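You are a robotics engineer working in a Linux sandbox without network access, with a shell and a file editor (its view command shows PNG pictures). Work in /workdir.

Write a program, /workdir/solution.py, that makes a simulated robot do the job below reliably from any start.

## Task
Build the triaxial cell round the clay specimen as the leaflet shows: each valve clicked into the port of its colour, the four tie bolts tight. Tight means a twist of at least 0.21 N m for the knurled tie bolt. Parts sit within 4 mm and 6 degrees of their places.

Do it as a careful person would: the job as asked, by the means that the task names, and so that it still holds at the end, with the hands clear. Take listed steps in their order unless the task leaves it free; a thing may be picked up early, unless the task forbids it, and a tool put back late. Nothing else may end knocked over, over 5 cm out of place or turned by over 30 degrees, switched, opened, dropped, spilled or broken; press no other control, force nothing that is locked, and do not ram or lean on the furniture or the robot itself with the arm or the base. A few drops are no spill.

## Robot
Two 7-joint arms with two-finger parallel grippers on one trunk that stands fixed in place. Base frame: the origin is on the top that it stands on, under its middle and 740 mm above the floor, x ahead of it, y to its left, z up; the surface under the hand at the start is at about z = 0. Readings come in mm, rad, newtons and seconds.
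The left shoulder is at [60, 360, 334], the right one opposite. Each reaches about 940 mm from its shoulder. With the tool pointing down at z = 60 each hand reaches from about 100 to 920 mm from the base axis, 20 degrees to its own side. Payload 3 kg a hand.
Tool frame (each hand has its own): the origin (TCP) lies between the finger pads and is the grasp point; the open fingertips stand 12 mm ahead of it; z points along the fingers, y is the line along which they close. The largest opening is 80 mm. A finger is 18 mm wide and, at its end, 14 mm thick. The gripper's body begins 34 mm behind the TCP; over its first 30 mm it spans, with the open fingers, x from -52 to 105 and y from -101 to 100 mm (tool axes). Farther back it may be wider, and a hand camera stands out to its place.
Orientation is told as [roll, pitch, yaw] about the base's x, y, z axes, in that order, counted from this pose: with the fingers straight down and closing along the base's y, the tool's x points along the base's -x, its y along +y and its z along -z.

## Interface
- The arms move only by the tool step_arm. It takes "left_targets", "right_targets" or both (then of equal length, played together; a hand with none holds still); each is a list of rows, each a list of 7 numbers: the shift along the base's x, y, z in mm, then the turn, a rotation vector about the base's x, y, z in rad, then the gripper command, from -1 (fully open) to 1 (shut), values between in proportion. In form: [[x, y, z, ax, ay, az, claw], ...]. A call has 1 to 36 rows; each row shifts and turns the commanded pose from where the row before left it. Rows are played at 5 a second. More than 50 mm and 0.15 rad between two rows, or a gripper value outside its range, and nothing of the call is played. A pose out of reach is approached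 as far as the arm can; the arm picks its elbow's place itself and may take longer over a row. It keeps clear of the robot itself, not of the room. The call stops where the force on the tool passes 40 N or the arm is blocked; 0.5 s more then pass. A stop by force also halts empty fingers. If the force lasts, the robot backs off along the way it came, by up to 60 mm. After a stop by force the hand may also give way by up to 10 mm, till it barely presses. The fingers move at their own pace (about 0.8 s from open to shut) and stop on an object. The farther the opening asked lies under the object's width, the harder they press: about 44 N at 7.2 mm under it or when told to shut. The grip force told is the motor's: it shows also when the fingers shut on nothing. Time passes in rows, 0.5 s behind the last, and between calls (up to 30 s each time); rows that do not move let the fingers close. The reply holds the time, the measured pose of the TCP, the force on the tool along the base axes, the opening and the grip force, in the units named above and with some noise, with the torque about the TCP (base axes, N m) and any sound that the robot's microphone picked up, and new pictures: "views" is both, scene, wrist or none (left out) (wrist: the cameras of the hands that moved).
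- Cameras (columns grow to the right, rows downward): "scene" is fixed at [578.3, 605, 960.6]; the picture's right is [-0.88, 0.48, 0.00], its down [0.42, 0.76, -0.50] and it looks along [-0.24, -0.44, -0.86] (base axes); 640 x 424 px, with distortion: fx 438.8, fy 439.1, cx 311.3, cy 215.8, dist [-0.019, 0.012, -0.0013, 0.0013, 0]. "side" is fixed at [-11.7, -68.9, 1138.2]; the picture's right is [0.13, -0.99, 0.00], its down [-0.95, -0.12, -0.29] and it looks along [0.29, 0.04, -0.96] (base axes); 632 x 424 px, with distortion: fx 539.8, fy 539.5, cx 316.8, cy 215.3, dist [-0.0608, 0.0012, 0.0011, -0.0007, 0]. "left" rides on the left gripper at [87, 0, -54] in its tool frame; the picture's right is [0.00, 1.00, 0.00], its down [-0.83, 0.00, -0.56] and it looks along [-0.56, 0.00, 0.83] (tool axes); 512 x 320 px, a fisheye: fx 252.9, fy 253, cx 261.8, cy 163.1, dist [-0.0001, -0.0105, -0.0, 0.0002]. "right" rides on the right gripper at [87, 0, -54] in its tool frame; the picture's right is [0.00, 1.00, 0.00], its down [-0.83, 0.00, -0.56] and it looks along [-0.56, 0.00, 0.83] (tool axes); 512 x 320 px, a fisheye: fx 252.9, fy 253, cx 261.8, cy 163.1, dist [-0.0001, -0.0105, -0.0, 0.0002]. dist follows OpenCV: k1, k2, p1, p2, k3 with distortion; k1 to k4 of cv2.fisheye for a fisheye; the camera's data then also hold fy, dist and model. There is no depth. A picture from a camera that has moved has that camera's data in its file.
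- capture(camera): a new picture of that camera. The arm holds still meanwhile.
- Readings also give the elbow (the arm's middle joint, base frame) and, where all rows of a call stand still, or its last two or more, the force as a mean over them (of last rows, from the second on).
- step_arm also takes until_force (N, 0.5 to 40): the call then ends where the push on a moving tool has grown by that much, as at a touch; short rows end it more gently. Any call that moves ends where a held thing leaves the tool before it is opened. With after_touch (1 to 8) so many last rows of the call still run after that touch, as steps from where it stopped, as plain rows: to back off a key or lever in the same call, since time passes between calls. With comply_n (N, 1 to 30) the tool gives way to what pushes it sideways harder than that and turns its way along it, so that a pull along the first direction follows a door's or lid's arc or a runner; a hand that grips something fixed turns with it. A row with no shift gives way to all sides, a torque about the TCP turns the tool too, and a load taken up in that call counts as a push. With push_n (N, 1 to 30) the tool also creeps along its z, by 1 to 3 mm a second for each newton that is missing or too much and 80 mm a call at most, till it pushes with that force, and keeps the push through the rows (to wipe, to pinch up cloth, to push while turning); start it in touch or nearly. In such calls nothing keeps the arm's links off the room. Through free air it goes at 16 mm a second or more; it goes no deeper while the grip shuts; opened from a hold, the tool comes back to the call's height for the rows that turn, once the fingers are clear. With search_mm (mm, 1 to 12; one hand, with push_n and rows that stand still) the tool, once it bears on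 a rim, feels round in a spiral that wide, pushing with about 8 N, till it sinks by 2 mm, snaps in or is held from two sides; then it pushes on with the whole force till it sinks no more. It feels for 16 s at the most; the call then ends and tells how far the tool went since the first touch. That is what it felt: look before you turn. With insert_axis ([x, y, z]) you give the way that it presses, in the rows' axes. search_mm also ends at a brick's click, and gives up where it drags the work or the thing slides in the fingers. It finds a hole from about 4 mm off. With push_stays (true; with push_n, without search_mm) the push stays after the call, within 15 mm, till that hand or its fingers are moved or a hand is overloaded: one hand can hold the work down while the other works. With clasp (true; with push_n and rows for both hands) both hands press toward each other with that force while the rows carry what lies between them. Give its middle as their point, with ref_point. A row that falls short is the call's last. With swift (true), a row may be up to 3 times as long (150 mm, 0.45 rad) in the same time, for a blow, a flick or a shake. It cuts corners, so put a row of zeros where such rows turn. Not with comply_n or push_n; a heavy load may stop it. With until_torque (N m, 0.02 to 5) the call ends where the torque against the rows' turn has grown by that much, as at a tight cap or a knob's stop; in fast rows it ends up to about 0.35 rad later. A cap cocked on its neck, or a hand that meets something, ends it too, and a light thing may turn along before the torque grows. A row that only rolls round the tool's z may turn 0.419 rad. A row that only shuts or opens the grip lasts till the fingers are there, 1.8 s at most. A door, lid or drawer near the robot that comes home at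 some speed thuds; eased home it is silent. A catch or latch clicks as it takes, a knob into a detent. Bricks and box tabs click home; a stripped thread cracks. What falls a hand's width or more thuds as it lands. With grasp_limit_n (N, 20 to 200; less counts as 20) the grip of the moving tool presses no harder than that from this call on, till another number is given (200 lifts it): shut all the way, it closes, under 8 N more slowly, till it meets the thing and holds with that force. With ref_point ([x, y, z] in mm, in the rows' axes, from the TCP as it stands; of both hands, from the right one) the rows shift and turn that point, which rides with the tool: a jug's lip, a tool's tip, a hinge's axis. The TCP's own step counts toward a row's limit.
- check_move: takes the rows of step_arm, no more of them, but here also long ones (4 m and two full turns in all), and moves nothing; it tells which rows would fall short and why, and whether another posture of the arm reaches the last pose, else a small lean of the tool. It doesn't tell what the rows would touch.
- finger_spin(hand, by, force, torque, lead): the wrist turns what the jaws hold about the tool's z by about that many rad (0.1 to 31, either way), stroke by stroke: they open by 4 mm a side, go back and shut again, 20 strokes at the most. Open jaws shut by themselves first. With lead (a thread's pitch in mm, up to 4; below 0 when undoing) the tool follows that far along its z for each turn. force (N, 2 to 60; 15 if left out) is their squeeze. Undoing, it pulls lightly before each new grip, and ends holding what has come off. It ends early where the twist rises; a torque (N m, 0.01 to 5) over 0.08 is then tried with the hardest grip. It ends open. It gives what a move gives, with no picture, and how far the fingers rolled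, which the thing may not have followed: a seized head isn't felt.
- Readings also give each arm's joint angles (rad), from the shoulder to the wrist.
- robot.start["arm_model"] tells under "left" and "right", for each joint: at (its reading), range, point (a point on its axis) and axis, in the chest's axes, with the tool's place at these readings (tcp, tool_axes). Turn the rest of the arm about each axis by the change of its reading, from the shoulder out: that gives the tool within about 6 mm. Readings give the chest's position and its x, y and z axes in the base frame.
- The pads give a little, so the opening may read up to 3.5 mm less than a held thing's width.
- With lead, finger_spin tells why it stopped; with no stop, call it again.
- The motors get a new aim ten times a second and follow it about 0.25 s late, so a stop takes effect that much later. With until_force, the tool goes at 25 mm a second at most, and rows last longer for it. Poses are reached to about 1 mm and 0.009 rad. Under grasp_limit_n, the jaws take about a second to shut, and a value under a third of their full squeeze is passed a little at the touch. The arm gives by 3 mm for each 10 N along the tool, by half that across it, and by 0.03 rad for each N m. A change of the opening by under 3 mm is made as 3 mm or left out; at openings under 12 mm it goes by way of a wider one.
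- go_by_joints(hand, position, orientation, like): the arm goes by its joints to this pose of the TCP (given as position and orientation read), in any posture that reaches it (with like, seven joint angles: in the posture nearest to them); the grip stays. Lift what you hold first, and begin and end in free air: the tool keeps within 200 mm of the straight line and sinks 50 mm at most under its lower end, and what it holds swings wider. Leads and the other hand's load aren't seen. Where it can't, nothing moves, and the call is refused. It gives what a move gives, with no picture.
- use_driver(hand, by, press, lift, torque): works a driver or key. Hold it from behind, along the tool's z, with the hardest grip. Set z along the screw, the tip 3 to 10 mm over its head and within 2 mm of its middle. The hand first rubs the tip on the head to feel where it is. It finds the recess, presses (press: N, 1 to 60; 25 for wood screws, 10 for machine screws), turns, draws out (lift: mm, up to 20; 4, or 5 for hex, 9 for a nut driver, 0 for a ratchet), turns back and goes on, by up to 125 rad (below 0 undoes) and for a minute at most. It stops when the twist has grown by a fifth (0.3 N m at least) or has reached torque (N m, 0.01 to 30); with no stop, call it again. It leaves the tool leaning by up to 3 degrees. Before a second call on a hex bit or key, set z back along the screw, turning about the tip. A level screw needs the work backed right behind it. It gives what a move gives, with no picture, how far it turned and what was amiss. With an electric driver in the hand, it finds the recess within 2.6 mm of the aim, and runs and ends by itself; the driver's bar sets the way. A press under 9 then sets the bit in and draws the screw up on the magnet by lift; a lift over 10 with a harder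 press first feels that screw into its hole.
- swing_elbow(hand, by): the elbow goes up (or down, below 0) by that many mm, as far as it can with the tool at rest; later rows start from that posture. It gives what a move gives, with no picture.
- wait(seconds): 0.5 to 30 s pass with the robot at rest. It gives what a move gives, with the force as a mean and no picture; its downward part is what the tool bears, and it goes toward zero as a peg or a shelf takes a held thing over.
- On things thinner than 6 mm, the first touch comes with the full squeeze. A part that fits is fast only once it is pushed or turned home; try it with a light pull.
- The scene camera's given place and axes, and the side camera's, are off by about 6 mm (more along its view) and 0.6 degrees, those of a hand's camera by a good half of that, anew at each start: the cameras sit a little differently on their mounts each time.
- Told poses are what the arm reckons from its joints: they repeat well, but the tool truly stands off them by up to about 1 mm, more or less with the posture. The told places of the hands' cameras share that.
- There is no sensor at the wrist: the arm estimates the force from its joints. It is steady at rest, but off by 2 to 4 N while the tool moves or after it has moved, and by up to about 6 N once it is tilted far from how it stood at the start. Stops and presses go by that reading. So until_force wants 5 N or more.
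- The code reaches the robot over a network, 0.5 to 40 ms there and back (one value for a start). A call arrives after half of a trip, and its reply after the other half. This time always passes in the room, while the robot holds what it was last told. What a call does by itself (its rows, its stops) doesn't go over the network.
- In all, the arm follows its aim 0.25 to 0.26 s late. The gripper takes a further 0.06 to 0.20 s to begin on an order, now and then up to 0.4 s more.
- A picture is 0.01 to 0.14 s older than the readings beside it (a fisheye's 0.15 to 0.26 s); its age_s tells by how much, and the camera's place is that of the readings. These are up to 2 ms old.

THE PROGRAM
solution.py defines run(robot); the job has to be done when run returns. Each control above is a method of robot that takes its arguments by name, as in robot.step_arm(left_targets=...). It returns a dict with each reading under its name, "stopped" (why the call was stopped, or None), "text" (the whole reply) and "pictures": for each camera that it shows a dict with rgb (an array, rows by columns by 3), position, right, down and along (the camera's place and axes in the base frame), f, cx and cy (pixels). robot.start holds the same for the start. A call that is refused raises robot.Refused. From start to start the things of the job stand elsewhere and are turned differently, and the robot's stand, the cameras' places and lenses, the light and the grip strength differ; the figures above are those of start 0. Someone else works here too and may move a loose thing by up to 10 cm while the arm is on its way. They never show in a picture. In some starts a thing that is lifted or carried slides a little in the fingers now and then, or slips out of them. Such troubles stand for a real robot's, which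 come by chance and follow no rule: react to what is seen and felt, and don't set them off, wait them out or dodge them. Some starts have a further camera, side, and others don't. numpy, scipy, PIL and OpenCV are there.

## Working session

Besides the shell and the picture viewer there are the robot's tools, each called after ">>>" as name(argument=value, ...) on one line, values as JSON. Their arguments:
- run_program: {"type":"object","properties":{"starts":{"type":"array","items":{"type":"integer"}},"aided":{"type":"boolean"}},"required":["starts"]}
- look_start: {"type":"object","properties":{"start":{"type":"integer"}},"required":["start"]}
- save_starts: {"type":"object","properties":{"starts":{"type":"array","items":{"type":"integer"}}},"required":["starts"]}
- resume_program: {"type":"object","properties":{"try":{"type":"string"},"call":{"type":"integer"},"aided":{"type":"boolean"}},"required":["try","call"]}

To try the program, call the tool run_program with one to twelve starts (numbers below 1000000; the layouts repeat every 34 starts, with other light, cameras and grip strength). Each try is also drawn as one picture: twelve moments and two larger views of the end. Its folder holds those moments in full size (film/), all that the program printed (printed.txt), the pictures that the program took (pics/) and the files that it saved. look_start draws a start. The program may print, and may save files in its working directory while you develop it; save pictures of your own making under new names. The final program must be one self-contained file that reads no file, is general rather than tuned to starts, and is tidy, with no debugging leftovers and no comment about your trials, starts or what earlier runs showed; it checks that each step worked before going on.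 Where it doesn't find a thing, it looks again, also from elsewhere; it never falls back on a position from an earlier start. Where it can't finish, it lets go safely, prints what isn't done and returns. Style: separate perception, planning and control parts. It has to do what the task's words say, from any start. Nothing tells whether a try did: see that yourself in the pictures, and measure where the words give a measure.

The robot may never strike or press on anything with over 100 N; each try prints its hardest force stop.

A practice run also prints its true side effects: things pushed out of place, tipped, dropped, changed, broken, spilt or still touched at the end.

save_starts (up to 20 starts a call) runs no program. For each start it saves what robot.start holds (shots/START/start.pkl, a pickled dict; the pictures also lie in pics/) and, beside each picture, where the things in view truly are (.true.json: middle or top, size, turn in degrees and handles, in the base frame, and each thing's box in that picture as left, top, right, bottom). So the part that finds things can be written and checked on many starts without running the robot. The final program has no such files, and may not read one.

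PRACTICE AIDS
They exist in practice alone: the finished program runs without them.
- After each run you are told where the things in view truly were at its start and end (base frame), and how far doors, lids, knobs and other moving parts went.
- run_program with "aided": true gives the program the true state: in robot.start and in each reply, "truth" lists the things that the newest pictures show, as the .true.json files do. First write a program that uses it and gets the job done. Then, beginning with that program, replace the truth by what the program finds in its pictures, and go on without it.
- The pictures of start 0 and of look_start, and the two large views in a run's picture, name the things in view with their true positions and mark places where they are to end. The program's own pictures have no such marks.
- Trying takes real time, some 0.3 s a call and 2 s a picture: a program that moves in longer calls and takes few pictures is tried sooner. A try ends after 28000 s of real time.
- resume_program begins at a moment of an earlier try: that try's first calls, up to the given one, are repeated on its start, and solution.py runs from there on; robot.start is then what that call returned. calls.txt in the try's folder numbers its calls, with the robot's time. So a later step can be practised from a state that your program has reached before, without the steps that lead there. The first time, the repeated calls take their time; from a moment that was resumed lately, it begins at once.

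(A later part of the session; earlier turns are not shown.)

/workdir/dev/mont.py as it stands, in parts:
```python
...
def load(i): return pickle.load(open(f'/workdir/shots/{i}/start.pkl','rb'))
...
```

View /workdir/tmp/m_side_0.jpg

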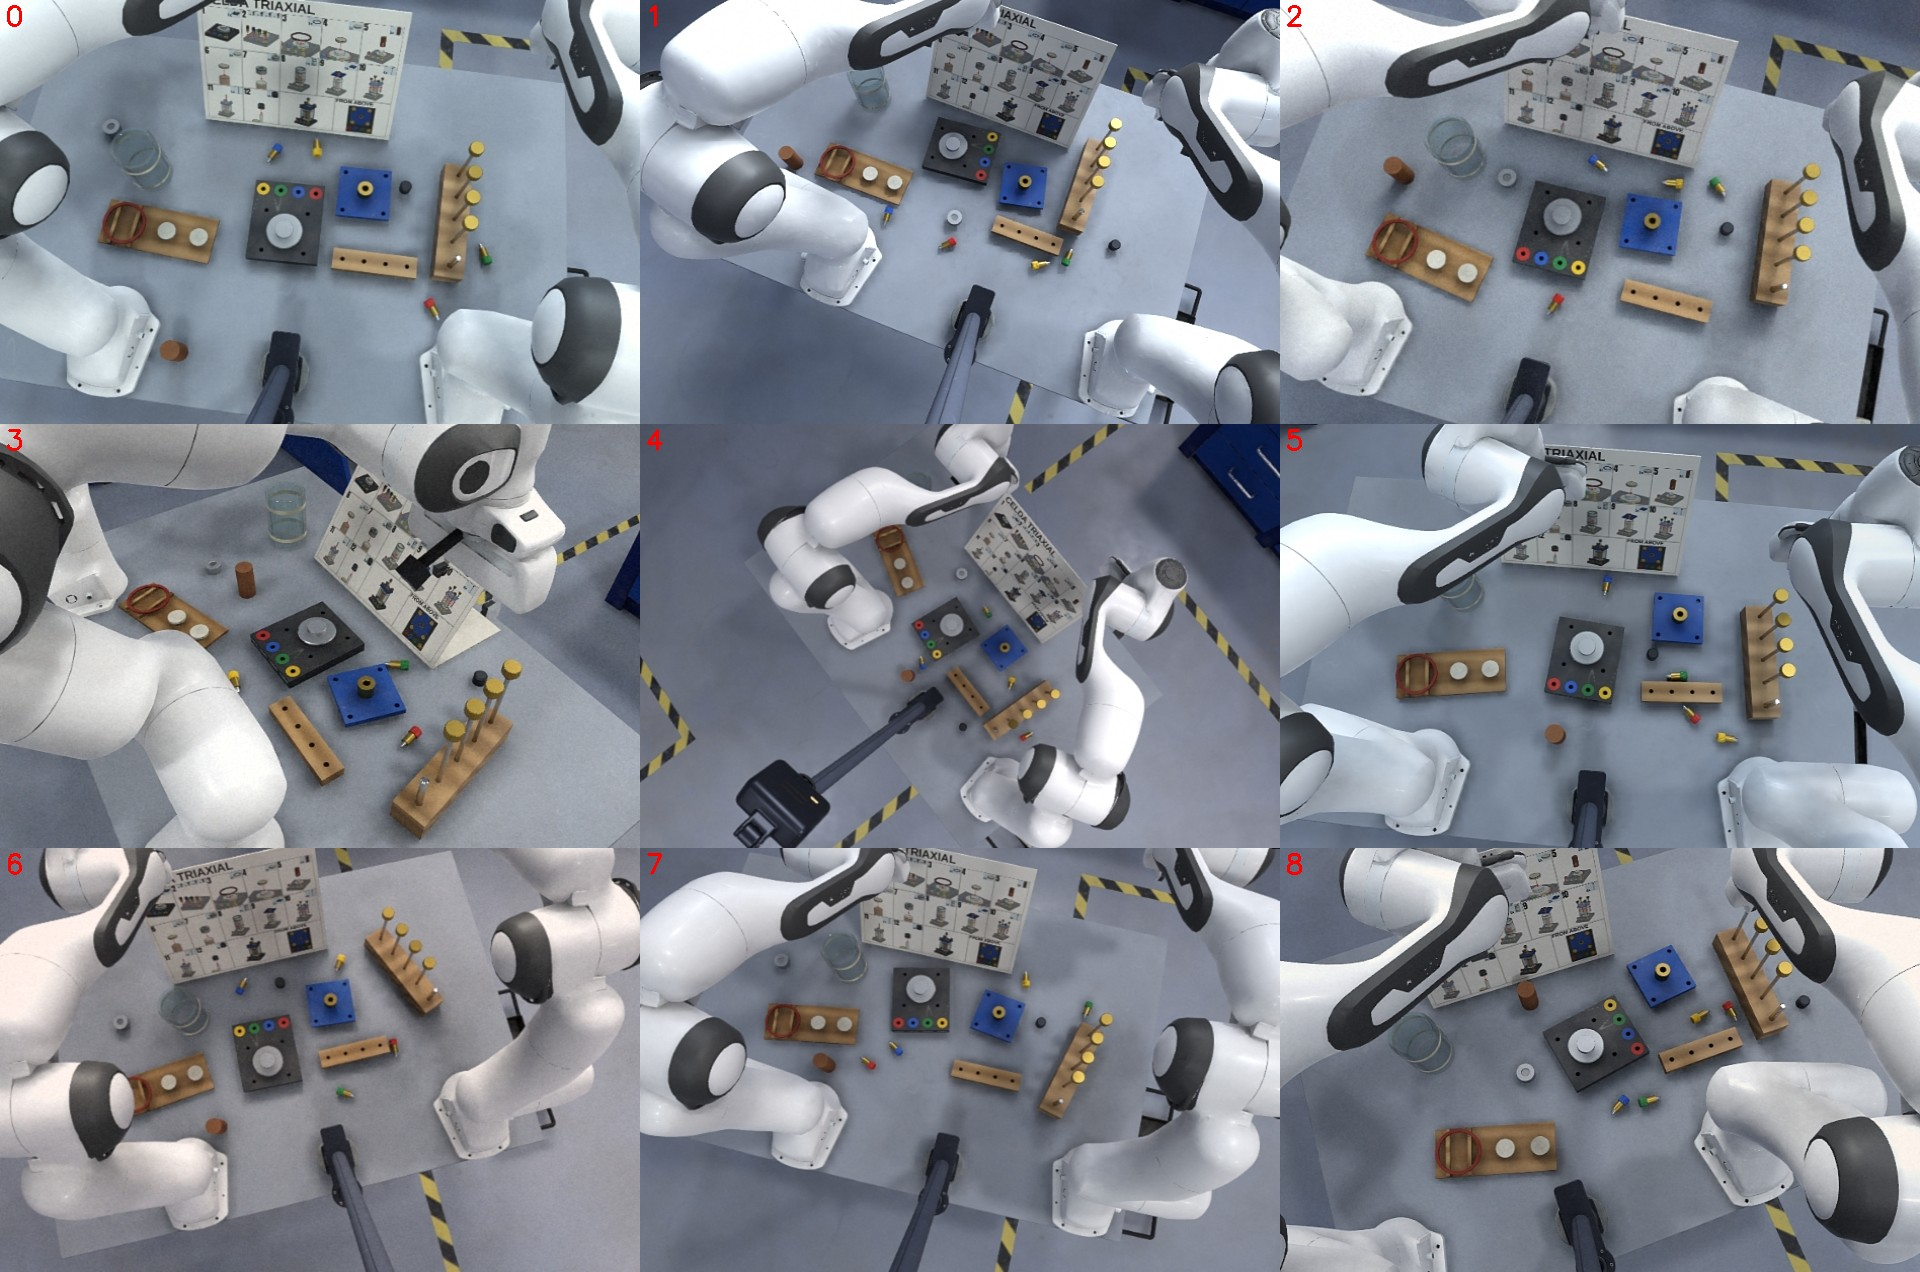

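View /workdir/tmp/m_scene_0.jpg

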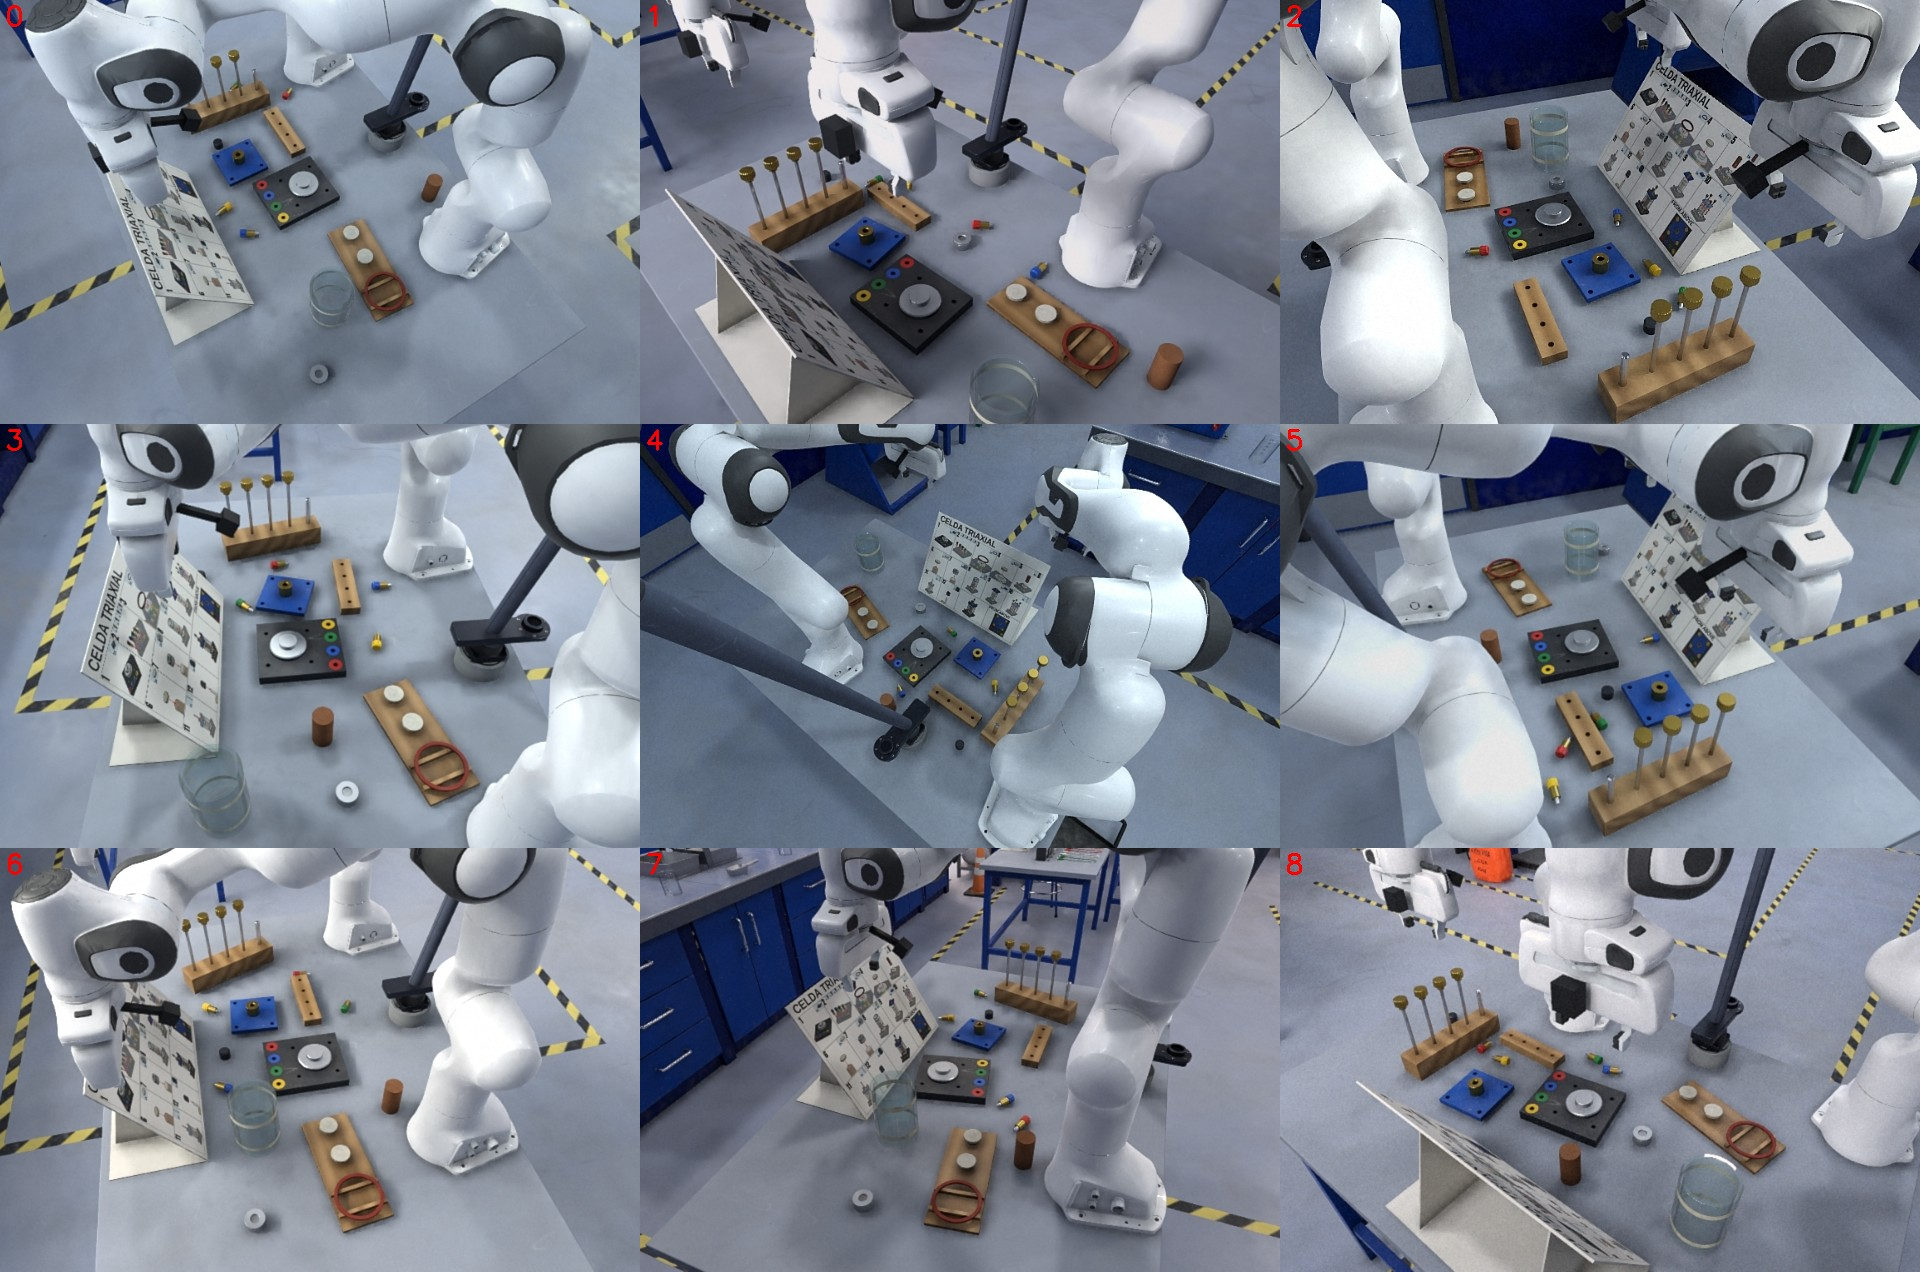

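```bash
cd /workdir; cat > dev/truth.py <<'E'
import json,glob,numpy as np
def truth(i):
    out={}
    for f in glob.glob(f'/workdir/shots/{i}/pics/*.true.json'):
        for t in json.load(open(f))['things']:
            key=(t['name'],tuple(t['centre']))
            out[key]=t
    return list(out.values())
if __name__=='__main__':
    names=sorted({t['name'] for i in range(34) for t in truth(i)})
    print(names)
    for n in names:
        print('==',n)
        s=''
        for i in range(34):
            ts=[t for t in truth(i) if t['name']==n]
            s+=f"{i}:"+' '.join(f"({t['centre'][0]:.0f},{t['centre'][1]:.0f},{t['centre'][2]:.0f};{t['yaw']:.0f})" for t in ts)+'  '
        print(s)
        print({(tuple(t['size']),t['tilt']) for i in range(34) for t in truth(i) if t['name']==n}, {k for i in range(34) for t in truth(i) if t['name']==n for k in t})
E
python3 dev/truth.py
```

```text
['blue valve', 'cell base', 'clay specimen', 'clear chamber', 'green valve', 'knurled tie bolt', 'loading piston', 'piston anvil', 'porous stone', 'red valve', 'seal ring', 'specimen top cap', 'top plate', 'yellow valve']
== blue valve
0:(469,92,9;80)  1:(167,295,9;114)  2:(489,-2,9;-41)  3:(158,-250,9;112)  4:(84,115,9;137)  5:(496,7,9;101)  6:(487,133,9;-110)  7:(264,193,9;130)  8:(192,-150,9;-169)  9:(159,-261,9;-101)  10:(520,-217,9;177)  11:(146,-165,9;-158)  12:(177,-385,9;-2)  13:(176,61,9;175)  14:(309,24,9;-5)  15:(516,63,9;-6)  16:(195,-268,9;-62)  17:(167,17,9;175)  18:(255,-307,9;72)  19:(165,-160,9;-89)  20:(175,-145,9;-155)  21:(449,63,9;73)  22:(204,4,9;164)  23:(300,-288,9;-105)  24:(494,-172,9;78)  25:(208,-137,9;65)  26:(198,-35,9;-174)  27:(182,134,9;170)  28:(205,-203,9;-11)  29:(392,-39,9;59)  30:(156,-114,9;-169)  31:(456,-136,9;57)  32:(202,145,9;-114)  33:(211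,193,9;158)  
{((20.0, 20.0, 47.0), 85)} {'tilt', 'size', 'yaw', 'name', 'box', 'centre', 'foot_top_z'}
== cell base
0:(312,41,22;92)  1:(405,182,22;5)  2:(331,38,22;-89)  3:(368,-62,22;-89)  4:(214,153,22;-97)  5:(314,40,22;-95)  6:(295,110,22;88)  7:(408,158,22;-77)  8:(337,-152,22;10)  9:(266,143,22;-83)  10:(264,46,22;90)  11:(400,132,22;-17)  12:(369,27,22;-91)  13:(310,121,22;-94)  14:(327,165,22;-97)  15:(308,159,22;171)  16:(338,91,22;-2)  17:(351,127,22;-92)  18:(363,175,22;-87)  19:(331,32,22;-88)  20:(300,-159,22;-92)  21:(318,63,22;90)  22:(317,151,22;-108)  23:(296,-16,22;-87)  24:(267,140,22;97)  25:(351,-133,22;-93)  26:(416,85,22;-159)  27:(379,174,22;-95)  28:(253,69,22;4)  29:(209,8,22;15)  30:(287,152,22;4)  31:(342,120,22;-93)  32:(399,159,22;7)  33:(364,168,22;-91)  
{((150.0, 176.0, 44.0), 0)} {'tilt', 'size', 'yaw', 'name', 'box', 'centre', 'foot_top_z'}
== clay specimen
0:(13,217,38;38)  1:(216,586,38;-108)  2:(360,388,38;140)  3:(342,148,38;25)  4:(23,105,38;-13)  5:(141,85,38;-120)  6:(140,267,38;75)  7:(179,351,38;8)  8:(478,-49,38;78)  9:(439,-68,38;151)  10:(98,232,38;18)  11:(181,545,38;116)  12:(341,146,38;-85)  13:(163,208,38;99)  14:(417,314,38;-91)  15:(107,209,38;-79)  16:(161,162,38;19)  17:(371,414,38;87)  18:(183,97,38;-27)  19:(454,183,38;-12)  20:(155,1,38;-145)  21:(146,229,38;-159)  22:(473,234,38;-139)  23:(396,149,38;57)  24:(433,1,38;-29)  25:(65,78,38;-36)  26:(503,430,38;143)  27:(241,223,38;-92)  28:(410,130,38;143)  29:(118,181,38;40)  30:(408,172,38;6)  31:(353,253,38;68)  32:(273,127,38;169)  33:(364,305,38;38)  
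{((38.0, 38.0, 76.0), 0)} {'tilt', 'size', 'yaw', 'name', 'box', 'centre', 'foot_top_z'}
== clear chamber
0:(392,354,70;-70)  1:(471,467,70;-9)  2:(428,276,70;-2)  3:(519,271,70;5)  4:(424,564,70;128)  5:(452,335,70;107)  6:(431,279,70;-149)  7:(455,367,70;-156)  8:(435,183,70;-12)  9:(548,450,70;97)  10:(398,447,70;-81)  11:(507,542,70;65)  12:(473,244,70;-93)  13:(487,404,70;73)  14:(503,484,70;-129)  15:(458,572,70;-57)  16:(451,457,70;-91)  17:(322,627,70;39)  18:(498,563,70;-150)  19:(501,339,70;-84)  20:(502,276,70;-106)  21:(385,329,70;-180)  22:(552,475,70;8)  23:(433,308,70;-168)  24:(412,615,70;-45)  25:(427,82,70;-2)  26:(385,459,70;23)  27:(595,475,70;-103)  28:(519,383,70;89)  29:(413,351,70;-173)  30:(374,514,70;174)  31:(436,495,70;90)  32:(399,518,70;32)  33:(432,521,70;55)  
{((92.0, 92.0, 140.0), 0)} {'tilt', 'size', 'yaw', 'name', 'box', 'centre', 'foot_top_z'}
== green valve
0:(296,-385,9;-49)  1:(231,-169,9;-79)  2:(505,-257,9;-57)  3:(483,-207,9;64)  4:(359,119,9;7)  5:(295,-166,9;25)  6:(147,-60,9;165)  7:(481,-278,9;-117)  8:(181,-214,9;-166)  9:(174,-144,9;-98)  10:(187,-219,9;-140)  11:(218,180,9;-78)  12:(169,1,9;-157)  13:(463,-186,9;9)  14:(158,92,9;163)  15:(169,-88,9;107)  16:(532,-199,9;-75)  17:(500,-50,9;65)  18:(174,-184,9;-154)  19:(239,-420,9;-91)  20:(478,-584,9;-122)  21:(289,-120,9;-67)  22:(462,97,9;80)  23:(435,-261,9;4)  24:(350,-84,9;-50)  25:(323,-431,9;-71)  26:(270,123,9;56)  27:(315,-17,9;-92)  28:(491,-168,9;-29)  29:(245,-431,9;-108)  30:(154,145,9;134)  31:(416,-180,9;-82)  32:(592,-195,9;-71)  33:(495,-157,9;-37)  
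{((20.0, 20.0, 47.0), 84), ((20.0, 20.0, 47.0), 85)} {'tilt', 'size', 'yaw', 'name', 'box', 'centre', 'foot_top_z'}
== knurled tie bolt
0:(303,-307,102;-92) (353,-308,102;-92)  1:(369,-148,102;-90) (419,-148,102;-90)  2:(366,-393,102;-86) (415,-390,102;-86)  3:(365,-454,102;-77) (414,-442,102;-77)  4:(189,-203,102;-93) (239,-206,102;-93)  5:(288,-350,102;-85) (338,-346,102;-85)  6:(375,-300,102;-67) (421,-281,102;-67)  7:(256,-248,102;-105) (304,-260,102;-105)  8:(301,-514,102;-91) (351,-514,102;-91)  9:(403,-215,102;-81) (453,-207,102;-81)  10:(286,-328,102;-92) (336,-330,102;-92)  11:(281,-216,102;-86) (331,-213,102;-86)  12:(357,-399,102;-75) (405,-386,102;-75)  13:(294,-254,102;-89) (344,-253,102;-89)  14:(209,-245,102;-107) (257,-259,102;-107)  15:(295,-220,102;-90) (345,-220,102;-90)  16:(383,-286,102;-110) (430,-304,102;-110)  17:(295,-271,102;-80) (344,-262,102;-80)  18:(343,-222,102;-80) (393,-213,102;-80)  19:(363,-285,102;-95) (412,-289,102;-95)  20:(253,-571,102;-75) (302,-558,102;-75)  21:(336,-376,102;-75) (385,-362,102;-75)  22:(205,-233,102;-105) (253,-246,102;-105)  23:(348,-391,102;-98) (398,-398,102;-98)  24:(264,-238,102;-98) (314,-245,102;-98)  25:(364,-573,102;-77) (413,-561,102;-77)  26:(196,-228,102;-98) (245,-235,102;-98)  27:(222,-217,102;-111) (269,-235,102;-111)  28:(411,-338,102;-105) (460,-351,102;-105)  29:(376,-342,102;-106) (424,-355,102;-106)  30:(279,-212,102;-93) (329,-214,102;-93)  31:(359,-307,102;-94) (409,-310,102;-94)  32:(410,-198,102;-105) (458,-211,102;-105)  33:(225,-238,102;-79) (274,-228,102;-79)  
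{((28.0, 28.0, 191.0), 0)} {'tilt', 'size', 'yaw', 'name', 'box', 'centre', 'foot_top_z'}
== loading piston
0:(253,-305,64;-92)  1:(319,-148,64;-90)  2:(316,-396,64;-86)  3:(317,-465,64;-77)  4:(139,-201,64;-93)  5:(238,-354,64;-85)  6:(329,-319,64;-67)  7:(207,-235,64;-105)  8:(251,-513,64;-91)  9:(354,-224,64;-81)  10:(236,-327,64;-92)  11:(231,-220,64;-86)  12:(308,-412,64;-75)  13:(244,-255,64;-89)  14:(161,-231,64;-107)  15:(245,-220,64;-90)  16:(336,-269,64;-110)  17:(246,-280,64;-80)  18:(294,-231,64;-80)  19:(313,-281,64;-95)  20:(205,-584,64;-75)  21:(288,-389,64;-75)  22:(156,-220,64;-105)  23:(299,-385,64;-98)  24:(215,-231,64;-98)  25:(315,-584,64;-77)  26:(146,-221,64;-98)  27:(175,-199,64;-111)  28:(363,-325,64;-105)  29:(327,-328,64;-106)  30:(229,-209,64;-93)  31:(310,-303,64;-94)  32:(361,-185,64;-105)  33:(176,-248,64;-79)  
{((12.0, 12.0, 115.0), 0)} {'tilt', 'size', 'yaw', 'name', 'box', 'centre', 'foot_top_z'}
== piston anvil
0:(426,-206,11;-95)  1:(302,-270,11;90)  2:(421,-291,11;-123)  3:(593,-321,11;19)  4:(59,-137,11;-133)  5:(339,-109,11;-30)  6:(471,36,11;10)  7:(418,-164,11;86)  8:(272,-615,11;156)  9:(279,-214,11;124)  10:(171,-359,11;115)  11:(345,-332,11;-88)  12:(281,-210,11;-136)  13:(423,-348,11;-126)  14:(163,140,11;69)  15:(365,-132,11;-137)  16:(214,39,11;49)  17:(99,-40,11;134)  18:(340,52,11;67)  19:(404,-177,11;-165)  20:(299,-385,11;-7)  21:(189,23,11;-148)  22:(153,95,11;-124)  23:(114,52,11;-13)  24:(307,-140,11;55)  25:(186,-295,11;-5)  26:(135,-62,11;-3)  27:(471,-162,11;-49)  28:(540,-227,11;-155)  29:(356,-232,11;-25)  30:(345,-312,11;14)  31:(206,-347,11;127)  32:(51,-188,11;85)  33:(171,87,11;85)  
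{((26.0, 26.0, 22.0), 0)} {'tilt', 'size', 'yaw', 'name', 'box', 'centre', 'foot_top_z'}
== porous stone
0:(258,288,20;-94) (253,218,20;-94)  1:(255,380,20;-90) (255,310,20;-90)  2:(206,259,20;-98) (196,190,20;-98)  3:(174,141,20;-72) (196,75,20;-72)  4:(230,423,20;-106) (210,356,20;-106)  5:(263,315,20;-81) (274,246,20;-81)  6:(278,365,20;-84) (286,295,20;-84)  7:(282,405,20;-81) (294,335,20;-81)  8:(186,96,20;-106) (167,28,20;-106)  9:(327,366,20;-106) (308,298,20;-106)  10:(270,307,20;-86) (274,238,20;-86)  11:(360,383,20;-91) (359,313,20;-91)  12:(233,267,20;-79) (246,198,20;-79)  13:(311,381,20;-66) (340,317,20;-66)  14:(259,429,20;-71) (281,363,20;-71)  15:(203,385,20;-99) (192,316,20;-99)  16:(255,344,20;-101) (242,275,20;-101)  17:(283,384,20;-90) (284,314,20;-90)  18:(232,383,20;-103) (216,315,20;-103)  19:(283,294,20;-73) (304,227,20;-73)  20:(306,136,20;-97) (297,67,20;-97)  21:(270,301,20;-90) (269,231,20;-90)  22:(226,401,20;-103) (210,333,20;-103)  23:(262,259,20;-88) (265,189,20;-88)  24:(233,386,20;-71) (255,319,20;-71)  25:(245,65,20;-91) (244,-5,20;-91)  26:(212,419,20;-103) (196,351,20;-103)  27:(251,379,20;-82) (260,309,20;-82)  28:(336,312,20;-101) (322,243,20;-101)  29:(248,229,20;-90) (248,159,20;-90)  30:(194,378,20;-95) (188,308,20;-95)  31:(193,330,20;-85) (199,260,20;-85)  32:(219,404,20;-101) (205,336,20;-101)  33:(260,419,20;-89) (261,349,20;-89)  
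{((38.0, 38.0, 6.0), 0)} {'tilt', 'size', 'yaw', 'name', 'box', 'centre', 'foot_top_z'}
== red valve
0:(164,-286,9;-72)  1:(153,126,9;64)  2:(180,7,9;-126)  3:(398,-351,9;-95)  4:(206,-289,9;-84)  5:(212,-201,9;135)  6:(232,-209,9;-109)  7:(210,253,9;139)  8:(304,-454,9;-99)  9:(505,-118,9;3)  10:(470,-47,9;80)  11:(498,-36,9;-172)  12:(259,9,9;40)  13:(262,-326,9;-33)  14:(222,-25,9;142)  15:(446,-276,9;7)  16:(452,99,9;-14)  17:(430,-313,9;-24)  18:(449,31,9;-74)  19:(185,-324,9;-129)  20:(360,-468,9;-25)  21:(312,-209,9;-16)  22:(473,133,9;-19)  23:(167,-88,9;-161)  24:(483,-91,9;23)  25:(141,-448,9;-85)  26:(164,246,9;-149)  27:(391,-114,9;-125)  28:(152,-191,9;-177)  29:(164,-211,9;-166)  30:(232,-9,9;8)  31:(478,67,9;85)  32:(163,87,9;164)  33:(337,-122,9;-63)  
{((20.0, 20.0, 47.0), 85)} {'tilt', 'size', 'yaw', 'name', 'box', 'centre', 'foot_top_z'}
== seal ring
0:(265,382,20;-94)  1:(255,475,20;-90)  2:(219,353,20;-98)  3:(144,232,20;-72)  4:(257,514,20;-106)  5:(249,409,20;-81)  6:(269,459,20;-84)  7:(267,498,20;-81)  8:(212,187,20;-106)  9:(354,457,20;-106)  10:(264,402,20;-86)  11:(361,478,20;-91)  12:(215,360,20;-79)  13:(273,468,20;-66)  14:(228,519,20;-71)  15:(219,478,20;-99)  16:(274,437,20;-101)  17:(283,479,20;-90)  18:(254,475,20;-103)  19:(255,385,20;-73)  20:(318,230,20;-97)  21:(271,396,20;-90)  22:(248,493,20;-103)  23:(259,354,20;-88)  24:(202,476,20;-71)  25:(247,160,20;-91)  26:(233,512,20;-103)  27:(238,473,20;-82)  28:(354,405,20;-101)  29:(248,324,20;-90)  30:(203,473,20;-95)  31:(186,425,20;-85)  32:(237,498,20;-101)  33:(259,514,20;-89)  
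{((93.0, 93.0, 5.0), 0)} {'tilt', 'size', 'yaw', 'name', 'box', 'centre', 'foot_top_z'}
== specimen top cap
0:(485,466,11;-168)  1:(223,132,11;-169)  2:(409,174,11;46)  3:(312,264,11;-68)  4:(372,269,11;173)  5:(548,409,11;173)  6:(464,459,11;-76)  7:(431,555,11;160)  8:(324,9,11;-120)  9:(264,565,11;-122)  10:(372,288,11;38)  11:(478,315,11;35)  12:(431,350,11;-98)  13:(448,303,11;-99)  14:(480,58,11;62)  15:(449,385,11;-64)  16:(385,279,11;30)  17:(437,295,11;43)  18:(454,396,11;-48)  19:(417,-106,11;-92)  20:(423,135,11;-37)  21:(473,-81,11;-128)  22:(412,322,11;68)  23:(432,-45,11;22)  24:(377,289,11;118)  25:(351,226,11;-104)  26:(393,341,11;-147)  27:(357,432,11;-103)  28:(446,53,11;-131)  29:(262,426,11;48)  30:(413,246,11;-133)  31:(333,454,11;-41)  32:(375,363,11;21)  33:(116,200,11;61)  
{((38.0, 38.0, 21.0), 0)} {'tilt', 'size', 'yaw', 'name', 'box', 'centre', 'foot_top_z'}
== top plate
0:(399,-118,23;-88)  1:(370,-3,23;-78)  2:(390,-138,23;-85)  3:(389,-233,23;-107)  4:(326,-15,23;-92)  5:(430,-163,23;0)  6:(386,-78,23;175)  7:(410,-50,23;-99)  8:(435,-341,23;97)  9:(455,129,23;-6)  10:(355,-134,23;-180)  11:(380,-71,23;24)  12:(430,-195,23;-120)  13:(373,-62,23;-26)  14:(403,-99,23;-7)  15:(374,-33,23;-176)  16:(370,-122,23;-77)  17:(368,-69,23;23)  18:(402,-70,23;-170)  19:(119,133,23;-1)  20:(416,-346,23;-86)  21:(399,-202,23;91)  22:(369,-52,23;179)  23:(316,-173,23;-94)  24:(460,135,23;95)  25:(365,-303,23;87)  26:(427,-109,23;4)  27:(437,-12,23;15)  28:(448,-67,23;-93)  29:(460,76,23;0)  30:(407,-55,23;111)  31:(397,-44,23;103)  32:(375,-41,23;-98)  33:(395,-2,23;2)  
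{((114.0, 114.0, 46.0), 0)} {'tilt', 'size', 'yaw', 'name', 'box', 'centre', 'foot_top_z'}
== yellow valve
0:(499,-2,9;-63)  1:(188,-111,9;-132)  2:(489,-160,9;171)  3:(201,-76,9;-176)  4:(271,-122,9;144)  5:(165,-284,9;-166)  6:(486,-127,9;71)  7:(531,-101,9;-61)  8:(319,-389,9;-6)  9:(373,-32,9;-66)  10:(144,168,9;115)  11:(447,-282,9;-68)  12:(196,-75,9;165)  13:(488,-93,9;-45)  14:(500,125,9;-21)  15:(182,80,9;-65)  16:(226,183,9;-122)  17:(190,212,9;179)  18:(156,149,9;-135)  19:(295,-189,9;111)  20:(474,-174,9;64)  21:(169,155,9;161)  22:(181,-108,9;-9)  23:(452,-114,9;33)  24:(147,-31,9;159)  25:(473,-261,9;-69)  26:(516,-102,9;-89)  27:(245,47,9;-73)  28:(472,-237,9;-16)  29:(474,-158,9;65)  30:(151,-48,9;115)  31:(288,-206,9;-172)  32:(556,-151,9;68)  33:(140,-116,9;-65)  
{((20.0, 20.0, 47.0), 85)} {'tilt', 'size', 'yaw', 'name', 'box', 'centre', 'foot_top_z'}
```

```bash
cd /workdir; cat > dev/geo.py <<'E'
import numpy as np, cv2, pickle, json
from scipy.spatial.transform import Rotation as Rot
R0=np.diag([-1.,1.,-1.])
def axes(p):
    M=np.array([p['right'],p['down'],p['along']],float)
    u,_,vt=np.linalg.svd(M); return u@vt
def project(p,X):
    X=np.asarray(X,float); sh=X.shape[:-1]
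    c=(X.reshape(-1,3)-np.asarray(p['position']))@axes(p).T
    d=p['dist']
    if p['model']=='fisheye':
        r=np.hypot(c[:,0],c[:,1])+1e-12; th=np.arctan2(r,c[:,2]); t2=th*th
        k=th*(1+t2*(d[0]+t2*(d[1]+t2*(d[2]+t2*d[3]))))/r
        x,y=c[:,0]*k,c[:,1]*k
    else:
        a,b=c[:,0]/c[:,2],c[:,1]/c[:,2]; r2=a*a+b*b
        k=1+r2*(d[0]+r2*(d[1]+r2*d[4]))
        x=a*k+2*d[2]*a*b+d[3]*(r2+2*a*a); y=b*k+d[2]*(r2+2*b*b)+2*d[3]*a*b
    return np.stack([p['f']*x+p['cx'],p['fy']*y+p['cy']],-1).reshape(sh+(2,))
def ray(p,uv):
    uv=np.asarray(uv,float); sh=uv.shape[:-1]; uv=uv.reshape(-1,2)
    x=(uv[:,0]-p['cx'])/p['f']; y=(uv[:,1]-p['cy'])/p['fy']; d=p['dist']
    if p['model']=='fisheye':
        r=np.hypot(x,y)+1e-12; th=r.copy()
        for _ in range(8):
            t2=th*th; th=r/(1+t2*(d[0]+t2*(d[1]+t2*(d[2]+t2*d[3]))))
        c=np.stack([x/r*np.sin(th),y/r*np.sin(th),np.cos(th)],-1)
    else:
        n=cv2.undistortPoints(np.stack([x,y],-1)[:,None],np.eye(3),np.array(d,float))[:,0]
        c=np.c_[n,np.ones(len(n))]; c/=np.linalg.norm(c,axis=1)[:,None]
    return (c@axes(p)).reshape(sh+(3,))
def onz(p,uv,z):
    r=ray(p,uv); o=np.asarray(p['position'],float)
    return o+r*((z-o[2])/r[...,2])[...,None]
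def tri(obs):
    A=np.zeros((3,3));b=np.zeros(3)
    for p,uv in obs:
        r=ray(p,uv); M=np.eye(3)-np.outer(r,r); A+=M; b+=M@np.asarray(p['position'],float)
    return np.linalg.solve(A,b)
def load(i): return pickle.load(open(f'/workdir/shots/{i}/start.pkl','rb'))
E
cd dev; python3 -c "
from geo import *
s=load(0); P=s['pictures']
print(onz(P['side'],[204,119],0),onz(P['side'],[391,139],0),onz(P['scene'],[253,303],0))
print(tri([(P['side'],[412,9]),(P['scene'],[107,171]),(P['left'],[50,186])]))
print(tri([(P['scene'],[137,308]),(P['left'],[387,187])]))
im=P['side']['rgb'][0:150,185:425,::-1]; cv2.imwrite('../tmp/a.png',cv2.resize(im,None,fx=5,fy=5,interpolation=cv2.INTER_CUBIC))
"
```

```text
[531.47884976 267.44413291   0.        ] [ 536.00406232 -171.08377913    0.        ] [535.02821241 252.28123407   0.        ]
[ 701.95024597 -146.20099678  230.35858616]
[711.64296773 266.10210841 253.99193998]
```

```bash
cd /workdir; cat > dev/arm.py <<'E'
import numpy as np, pickle, os
from scipy.spatial.transform import Rotation as Rot
R0=np.diag([-1.,1.,-1.])
def rot(axis,deg): return Rot.from_euler(axis,deg,degrees=True).as_matrix()
def down(yaw=0,pitch=0,roll=0): return Rot.from_euler('xyz',[roll,pitch,yaw],degrees=True).as_matrix()@R0
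class Dev:
    def __init__(s,robot):
        s.r=robot; s.last=robot.start; s.grip={'left':-1.,'right':-1.}; s.n=0; s.shots=[]
    def pose(s,h):
        return np.array(s.last[h+'_position'],float),Rot.from_euler('xyz',s.last[h+'_orientation']).as_matrix()@R0
    def note(s,h,tag=''):
        l=s.last
        extra=[x for x in l['text'].split('\n') if not x.startswith(('left_','right_','chest','clock'))]
        print(f"[{l['clock']:.1f}] {tag} {h} p={l[h+'_position']} o={l[h+'_orientation']} F={l[h+'_wrist_force']} T={l[h+'_ft_torque']} w={l[h+'_width']} g={l[h+'_gripper_force']} stop={l['stopped']} {extra}")
    def rows(s,h,p=None,R=None,mm=40,rad=0.13):
        p0,Q=s.pose(h); p=p0 if p is None else np.asarray(p,float); R=Q if R is None else R
        d=p-p0; w=Rot.from_matrix(R@Q.T).as_rotvec()
        n=int(max(1,np.ceil(np.linalg.norm(d)/mm),np.ceil(np.linalg.norm(w)/rad)))
        return [list(map(float,[*(d/n),*(w/n),s.grip[h]]))]*n
    def play(s,h,rows,tag='',**kw):
        for i in range(0,len(rows),36):
            s.last=s.r.step_arm(**{h+'_targets':rows[i:i+36]},**kw)
            if s.last['stopped']: break
        s.note(h,tag); return s.last
    def move(s,h,p=None,R=None,mm=40,rad=0.13,tag='move',**kw):
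        return s.play(h,s.rows(h,p,R,mm,rad),tag,**kw)
    def by(s,h,d,mm=40,tag='by',**kw):
        return s.move(h,s.pose(h)[0]+np.asarray(d,float),None,mm,tag=tag,**kw)
    def open(s,h,w,**kw):
        s.grip[h]=float(1-w/40); return s.play(h,[[0,0,0,0,0,0,s.grip[h]]],f'grip{w}',**kw)
    def call(s,name,h,**kw):
        s.last=getattr(s.r,name)(hand=h,**kw); s.note(h,name); return s.last
    def wait(s,h,t=0.5):
        s.last=s.r.wait(seconds=t); s.note(h,'wait')
    def shot(s,cam,tag=''):
        r=s.r.capture(camera=cam); p=r['pictures'][cam]
        s.shots.append(dict(cam=cam,tag=tag,pic=p,truth=r.get('truth'),state={k:v for k,v in s.last.items() if k not in('pictures','text','arm_model','truth')}))
        return p,r
    def save(s): pickle.dump(s.shots,open('shots.pkl','wb'))
E
cat > solution.py <<'E'
import sys,os; sys.path.insert(0,'/workdir/dev')
import numpy as np
from arm import *
def run(robot):
    print(os.getcwd(), dir(robot))
    d=Dev(robot); h='left'
    R=down(0,-20)
    cam=np.array([87,0,-54.]); n=np.array([-0.815,0,0.58]); up=np.array([0.58,0,0.815])
    d.move(h,[480,120,400],R)
    for v,ys in ((215,(205,125,45,-35,-115)),(135,(-115,-35,45,125,205)),(50,(205,125,45,-35,-115))):
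        for y in ys:
            c=np.array([533,y,0])+up*(v+15)+n*150
            d.move(h,c-R@cam,R)
            p,r=d.shot(h,f'{v}_{y}')
    print(r.keys(), r['text'])
    d.save()
E
```

```text
(no output)
```

>>> run_program(starts=[0])

```text
start 0: the program ran to its end; ended at 21 s after 31 calls; force stops 0; side effects: none; picture: runs/003_start0/film.png
truly, at the start (base frame, mm): cell base middle [312.0, 41.0, 22.0], turned 92.0 degrees; porous stone middle [258.0, 288.0, 20.0], turned -94.0 degrees; porous stone middle [253.0, 218.0, 20.0], turned -94.0 degrees; clay specimen middle [13.0, 217.0, 38.0], turned 38.0 degrees; specimen top cap middle [485.0, 466.0, 11.0], turned -168.0 degrees; seal ring middle [265.0, 382.0, 20.0], turned -94.0 degrees; clear chamber middle [392.0, 354.0, 70.0], turned -70.0 degrees; top plate middle [399.0, -118.0, 23.0], turned -88.0 degrees; loading piston middle [253.0, -305.0, 64.0], turned -92.0 degrees; piston anvil middle [426.0, -206.0, 11.0], turned -95.0 degrees; red valve middle [164.0, -286.0, 9.0], turned -72.0 degrees; blue valve middle [469.0, 92.0, 9.0], turned 80.0 degrees; green valve middle [296.0, -385.0, 9.0], turned -49.0 degrees; yellow valve middle [499.0, -2.0, 9.0], turned -63.0 degrees; knurled tie bolt middle [303.0, -307.0, 102.0], turned -92.0 degrees; knurled tie bolt middle [353.0, -308.0, 102.0], turned -92.0 degrees
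truly, at the end (base frame, mm): cell base middle [312.0, 41.0, 22.0], turned 92.0 degrees; porous stone middle [258.0, 288.0, 20.0], turned -94.0 degrees; porous stone middle [253.0, 218.0, 20.0], turned -94.0 degrees; clay specimen middle [13.0, 217.0, 38.0], turned 38.0 degrees; specimen top cap middle [485.0, 466.0, 11.0], turned -168.0 degrees; seal ring middle [265.0, 382.0, 20.0], turned -94.0 degrees; clear chamber middle [392.0, 354.0, 70.0], turned -70.0 degrees; top plate middle [399.0, -118.0, 23.0], turned -88.0 degrees; loading piston middle [253.0, -305.0, 64.0], turned -92.0 degrees; piston anvil middle [426.0, -206.0, 11.0], turned -95.0 degrees; red valve middle [164.0, -286.0, 9.0], turned -72.0 degrees; blue valve middle [469.0, 92.0, 9.0], turned 80.0 degrees; green valve middle [296.0, -385.0, 9.0], turned -49.0 degrees; yellow valve middle [499.0, -2.0, 9.0], turned -63.0 degrees; knurled tie bolt middle [303.0, -307.0, 102.0], turned -92.0 degrees; knurled tie bolt middle [353.0, -308.0, 102.0], turned -92.0 degrees
["left joints allow a turn about the tool's z of: [4.712, -1.396]"]
[7.2] move left p=[644.5, -34.7, 253.8] o=[-0.002, -0.35, 0.002] F=[0.9, -0.1, -0.1] T=[-0.08, 0.11, 0.09] w=80.0 g=0.0 stop=None ["left joints allow a turn about the tool's z of: [4.887, -1.92]"]
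[9.0] move left p=[644.5, -115.9, 253.2] o=[-0.002, -0.35, 0.002] F=[0.6, 0.8, 0.7] T=[-0.32, 0.07, 0.07] w=80.0 g=0.2 stop=None ["left joints allow a turn about the tool's z of: [4.887, -1.745]"]
[9.9] move left p=[597.3, -114.7, 188.9] o=[0.005, -0.356, -0.002] F=[0.8, 0.4, 0.3] T=[-0.06, -0.05, 0.08] w=80.0 g=0.0 stop=None ["left joints allow a turn about the tool's z of: [5.061, -1.745]"]
[10.9] move left p=[597.9, -35.2, 188.2] o=[-0.002, -0.344, -0.002] F=[0.0, 0.0, -0.3] T=[0.0, -0.2, 0.15] w=80.0 g=0.1 stop=None ["left joints allow a turn about the tool's z of: [5.061, -1.92]"]
[12.0] move left p=[597.9, 45.6, 187.7] o=[0.0, -0.344, -0.002] F=[1.4, 0.0, 0.0] T=[-0.02, -0.02, 0.12] w=80.0 g=0.1 stop=None ["left joints allow a turn about the tool's z of: [4.887, -2.094]"]
[13.1] move left p=[598.1, 125.0, 188.9] o=[-0.002, -0.351, 0.007] F=[0.5, 0.4, 0.8] T=[-0.06, -0.05, 0.11] w=80.0 g=0.1 stop=None ["left joints allow a turn about the tool's z of: [4.887, -2.269]"]
[14.3] move left p=[597.9, 205.4, 187.8] o=[0.005, -0.356, -0.008] F=[1.1, 1.8, 0.9] T=[-0.15, -0.14, 0.05] w=80.0 g=0.1 stop=None ["left joints allow a turn about the tool's z of: [4.712, -1.571]"]
[15.4] move left p=[548.5, 204.1, 119.9] o=[0.002, -0.346, 0.003] F=[1.2, 0.4, 0.0] T=[-0.08, 0.01, 0.18] w=80.0 g=0.1 stop=None ["left joints allow a turn about the tool's z of: [4.887, -2.618]"]
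[17.1] move left p=[548.7, 126.8, 117.6] o=[0.002, -0.344, 0.004] F=[0.3, 0.2, 0.7] T=[-0.05, -0.04, 0.14] w=80.0 g=0.1 stop=None ["left joints allow a turn about the tool's z of: [5.061, -2.443]"]
[18.2] move left p=[549.1, 43.4, 118.8] o=[-0.002, -0.351, -0.002] F=[0.8, 0.8, 0.3] T=[-0.08, 0.16, 0.12] w=80.0 g=0.0 stop=None ["left joints allow a turn about the tool's z of: [5.061, -2.269]"]
[19.3] move left p=[548.4, -33.4, 119.5] o=[-0.002, -0.349, -0.002] F=[0.4, 1.0, -0.1] T=[-0.15, -0.01, 0.02] w=80.0 g=0.1 stop=None ["left joints allow a turn about the tool's z of: [5.236, -1.92]"]
[21.4] move left p=[549.1, -116.5, 118.7] o=[0.0, -0.347, -0.002] F=[0.9, 1.0, -0.5] T=[-0.2, 0.08, 0.09] w=80.0 g=0.0 stop=None ["left joints allow a turn about the tool's z of: [5.236, -1.745]"]
dict_keys(['stopped', 'text', 'taken', 'pictures']) taken
```

```bash
cd /workdir; ls runs/003_start0 runs/003_start0/*/; head -5 runs/003_start0/printed.txt; head -3 runs/003_start0/calls.txt; cat > dev/leaf.py <<'E'
from geo import *
S=pickle.load(open('/workdir/runs/003_start0/shots.pkl','rb'))
up=np.array([0.58,0,0.815])
sc=4.5
U,V=np.meshgrid(np.arange(275,-185,-1/sc),np.arange(310,-10,-1/sc))
X=np.stack([533+V*up[0],U,V*up[2]],-1)
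best=np.full(U.shape,1e9); out=np.zeros(U.shape+(3,),np.uint8)
for s in S:
    p=s['pic']; uv=project(p,X).astype(np.float32)
    d=np.hypot(uv[...,0]-p['cx'],uv[...,1]-p['cy']+25)
    im=cv2.remap(p['rgb'][:,:,::-1],uv[...,0],uv[...,1],cv2.INTER_CUBIC)
    m=d<best; out[m]=im[m]; best[m]=d[m]
cv2.imwrite('/workdir/tmp/leaf.png',out)
E
cd dev; python3 leaf.py
```

```text
runs/003_start0:
calls.txt
film
film.png
pics
printed.txt
shots.pkl
solution.py

runs/003_start0/film/:
00_0s.png
01_0s.png
02_6s.png
03_6s.png
04_6s.png
05_11s.png
06_11s.png
07_17s.png
08_17s.png
09_17s.png
10_21s.png
11_21s.png

runs/003_start0/pics/:
000_left.json
000_left.png
000_right.json
000_right.png
000_scene.json
000_scene.png
000_side.json
000_side.png
003_left.json
003_left.png
005_left.json
005_left.png
008_left.json
008_left.png
010_left.json
010_left.png
012_left.json
012_left.png
014_left.json
014_left.png
017_left.json
017_left.png
019_left.json
019_left.png
021_left.json
021_left.png
023_left.json
023_left.png
025_left.json
025_left.png
028_left.json
028_left.png
030_left.json
030_left.png
032_left.json
032_left.png
034_left.json
034_left.png
/workdir/runs/003_start0 ['Refused', '__class__', '__delattr__', '__dict__', '__dir__', '__doc__', '__eq__', '__firstlineno__', '__format__', '__ge__', '__getattr__', '__getattribute__', '__getstate__', '__gt__', '__hash__', '__init__', '__init_subclass__', '__le__', '__lt__', '__module__', '__ne__', '__new__', '__reduce__', '__reduce_ex__', '__repr__', '__setattr__', '__sizeof__', '__static_attributes__', '__str__', '__subclasshook__', '__weakref__', '_answer', '_n', 'start']
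[1.4] move left p=[479.6, 120.3, 399.6] o=[-0.002, -0.349, 0.005] F=[0.7, 0.1, 0.5] T=[0.0, -0.08, 0.16] w=80.0 g=0.1 stop=None ["left joints allow a turn about the tool's z of: [4.538, -2.094]"]
[3.3] move left p=[644.5, 204.6, 253.6] o=[0.002, -0.347, -0.007] F=[0.6, 0.3, 0.4] T=[-0.09, -0.05, 0.02] w=80.0 g=0.1 stop=None ["left joints allow a turn about the tool's z of: [4.189, -1.745]"]
[4.2] move left p=[645.2, 124.9, 253.2] o=[0.002, -0.347, -0.002] F=[1.4, 1.2, 0.9] T=[-0.18, 0.07, 0.1] w=80.0 g=0.0 stop=None ["left joints allow a turn about the tool's z of: [4.712, -1.571]"]
[5.9] move left p=[644.5, 45.1, 253.4] o=[-0.002, -0.35, 0.002] F=[0.4, 0.0, 0.4] T=[-0.07, 0.04, 0.05] w=80.0 g=0.1 stop=None ["left joints allow a turn about the tool's z of: [4.712, -1.396]"]
1 1.4 s step_arm
2 3.3 s step_arm
3 3.3 s capture
```

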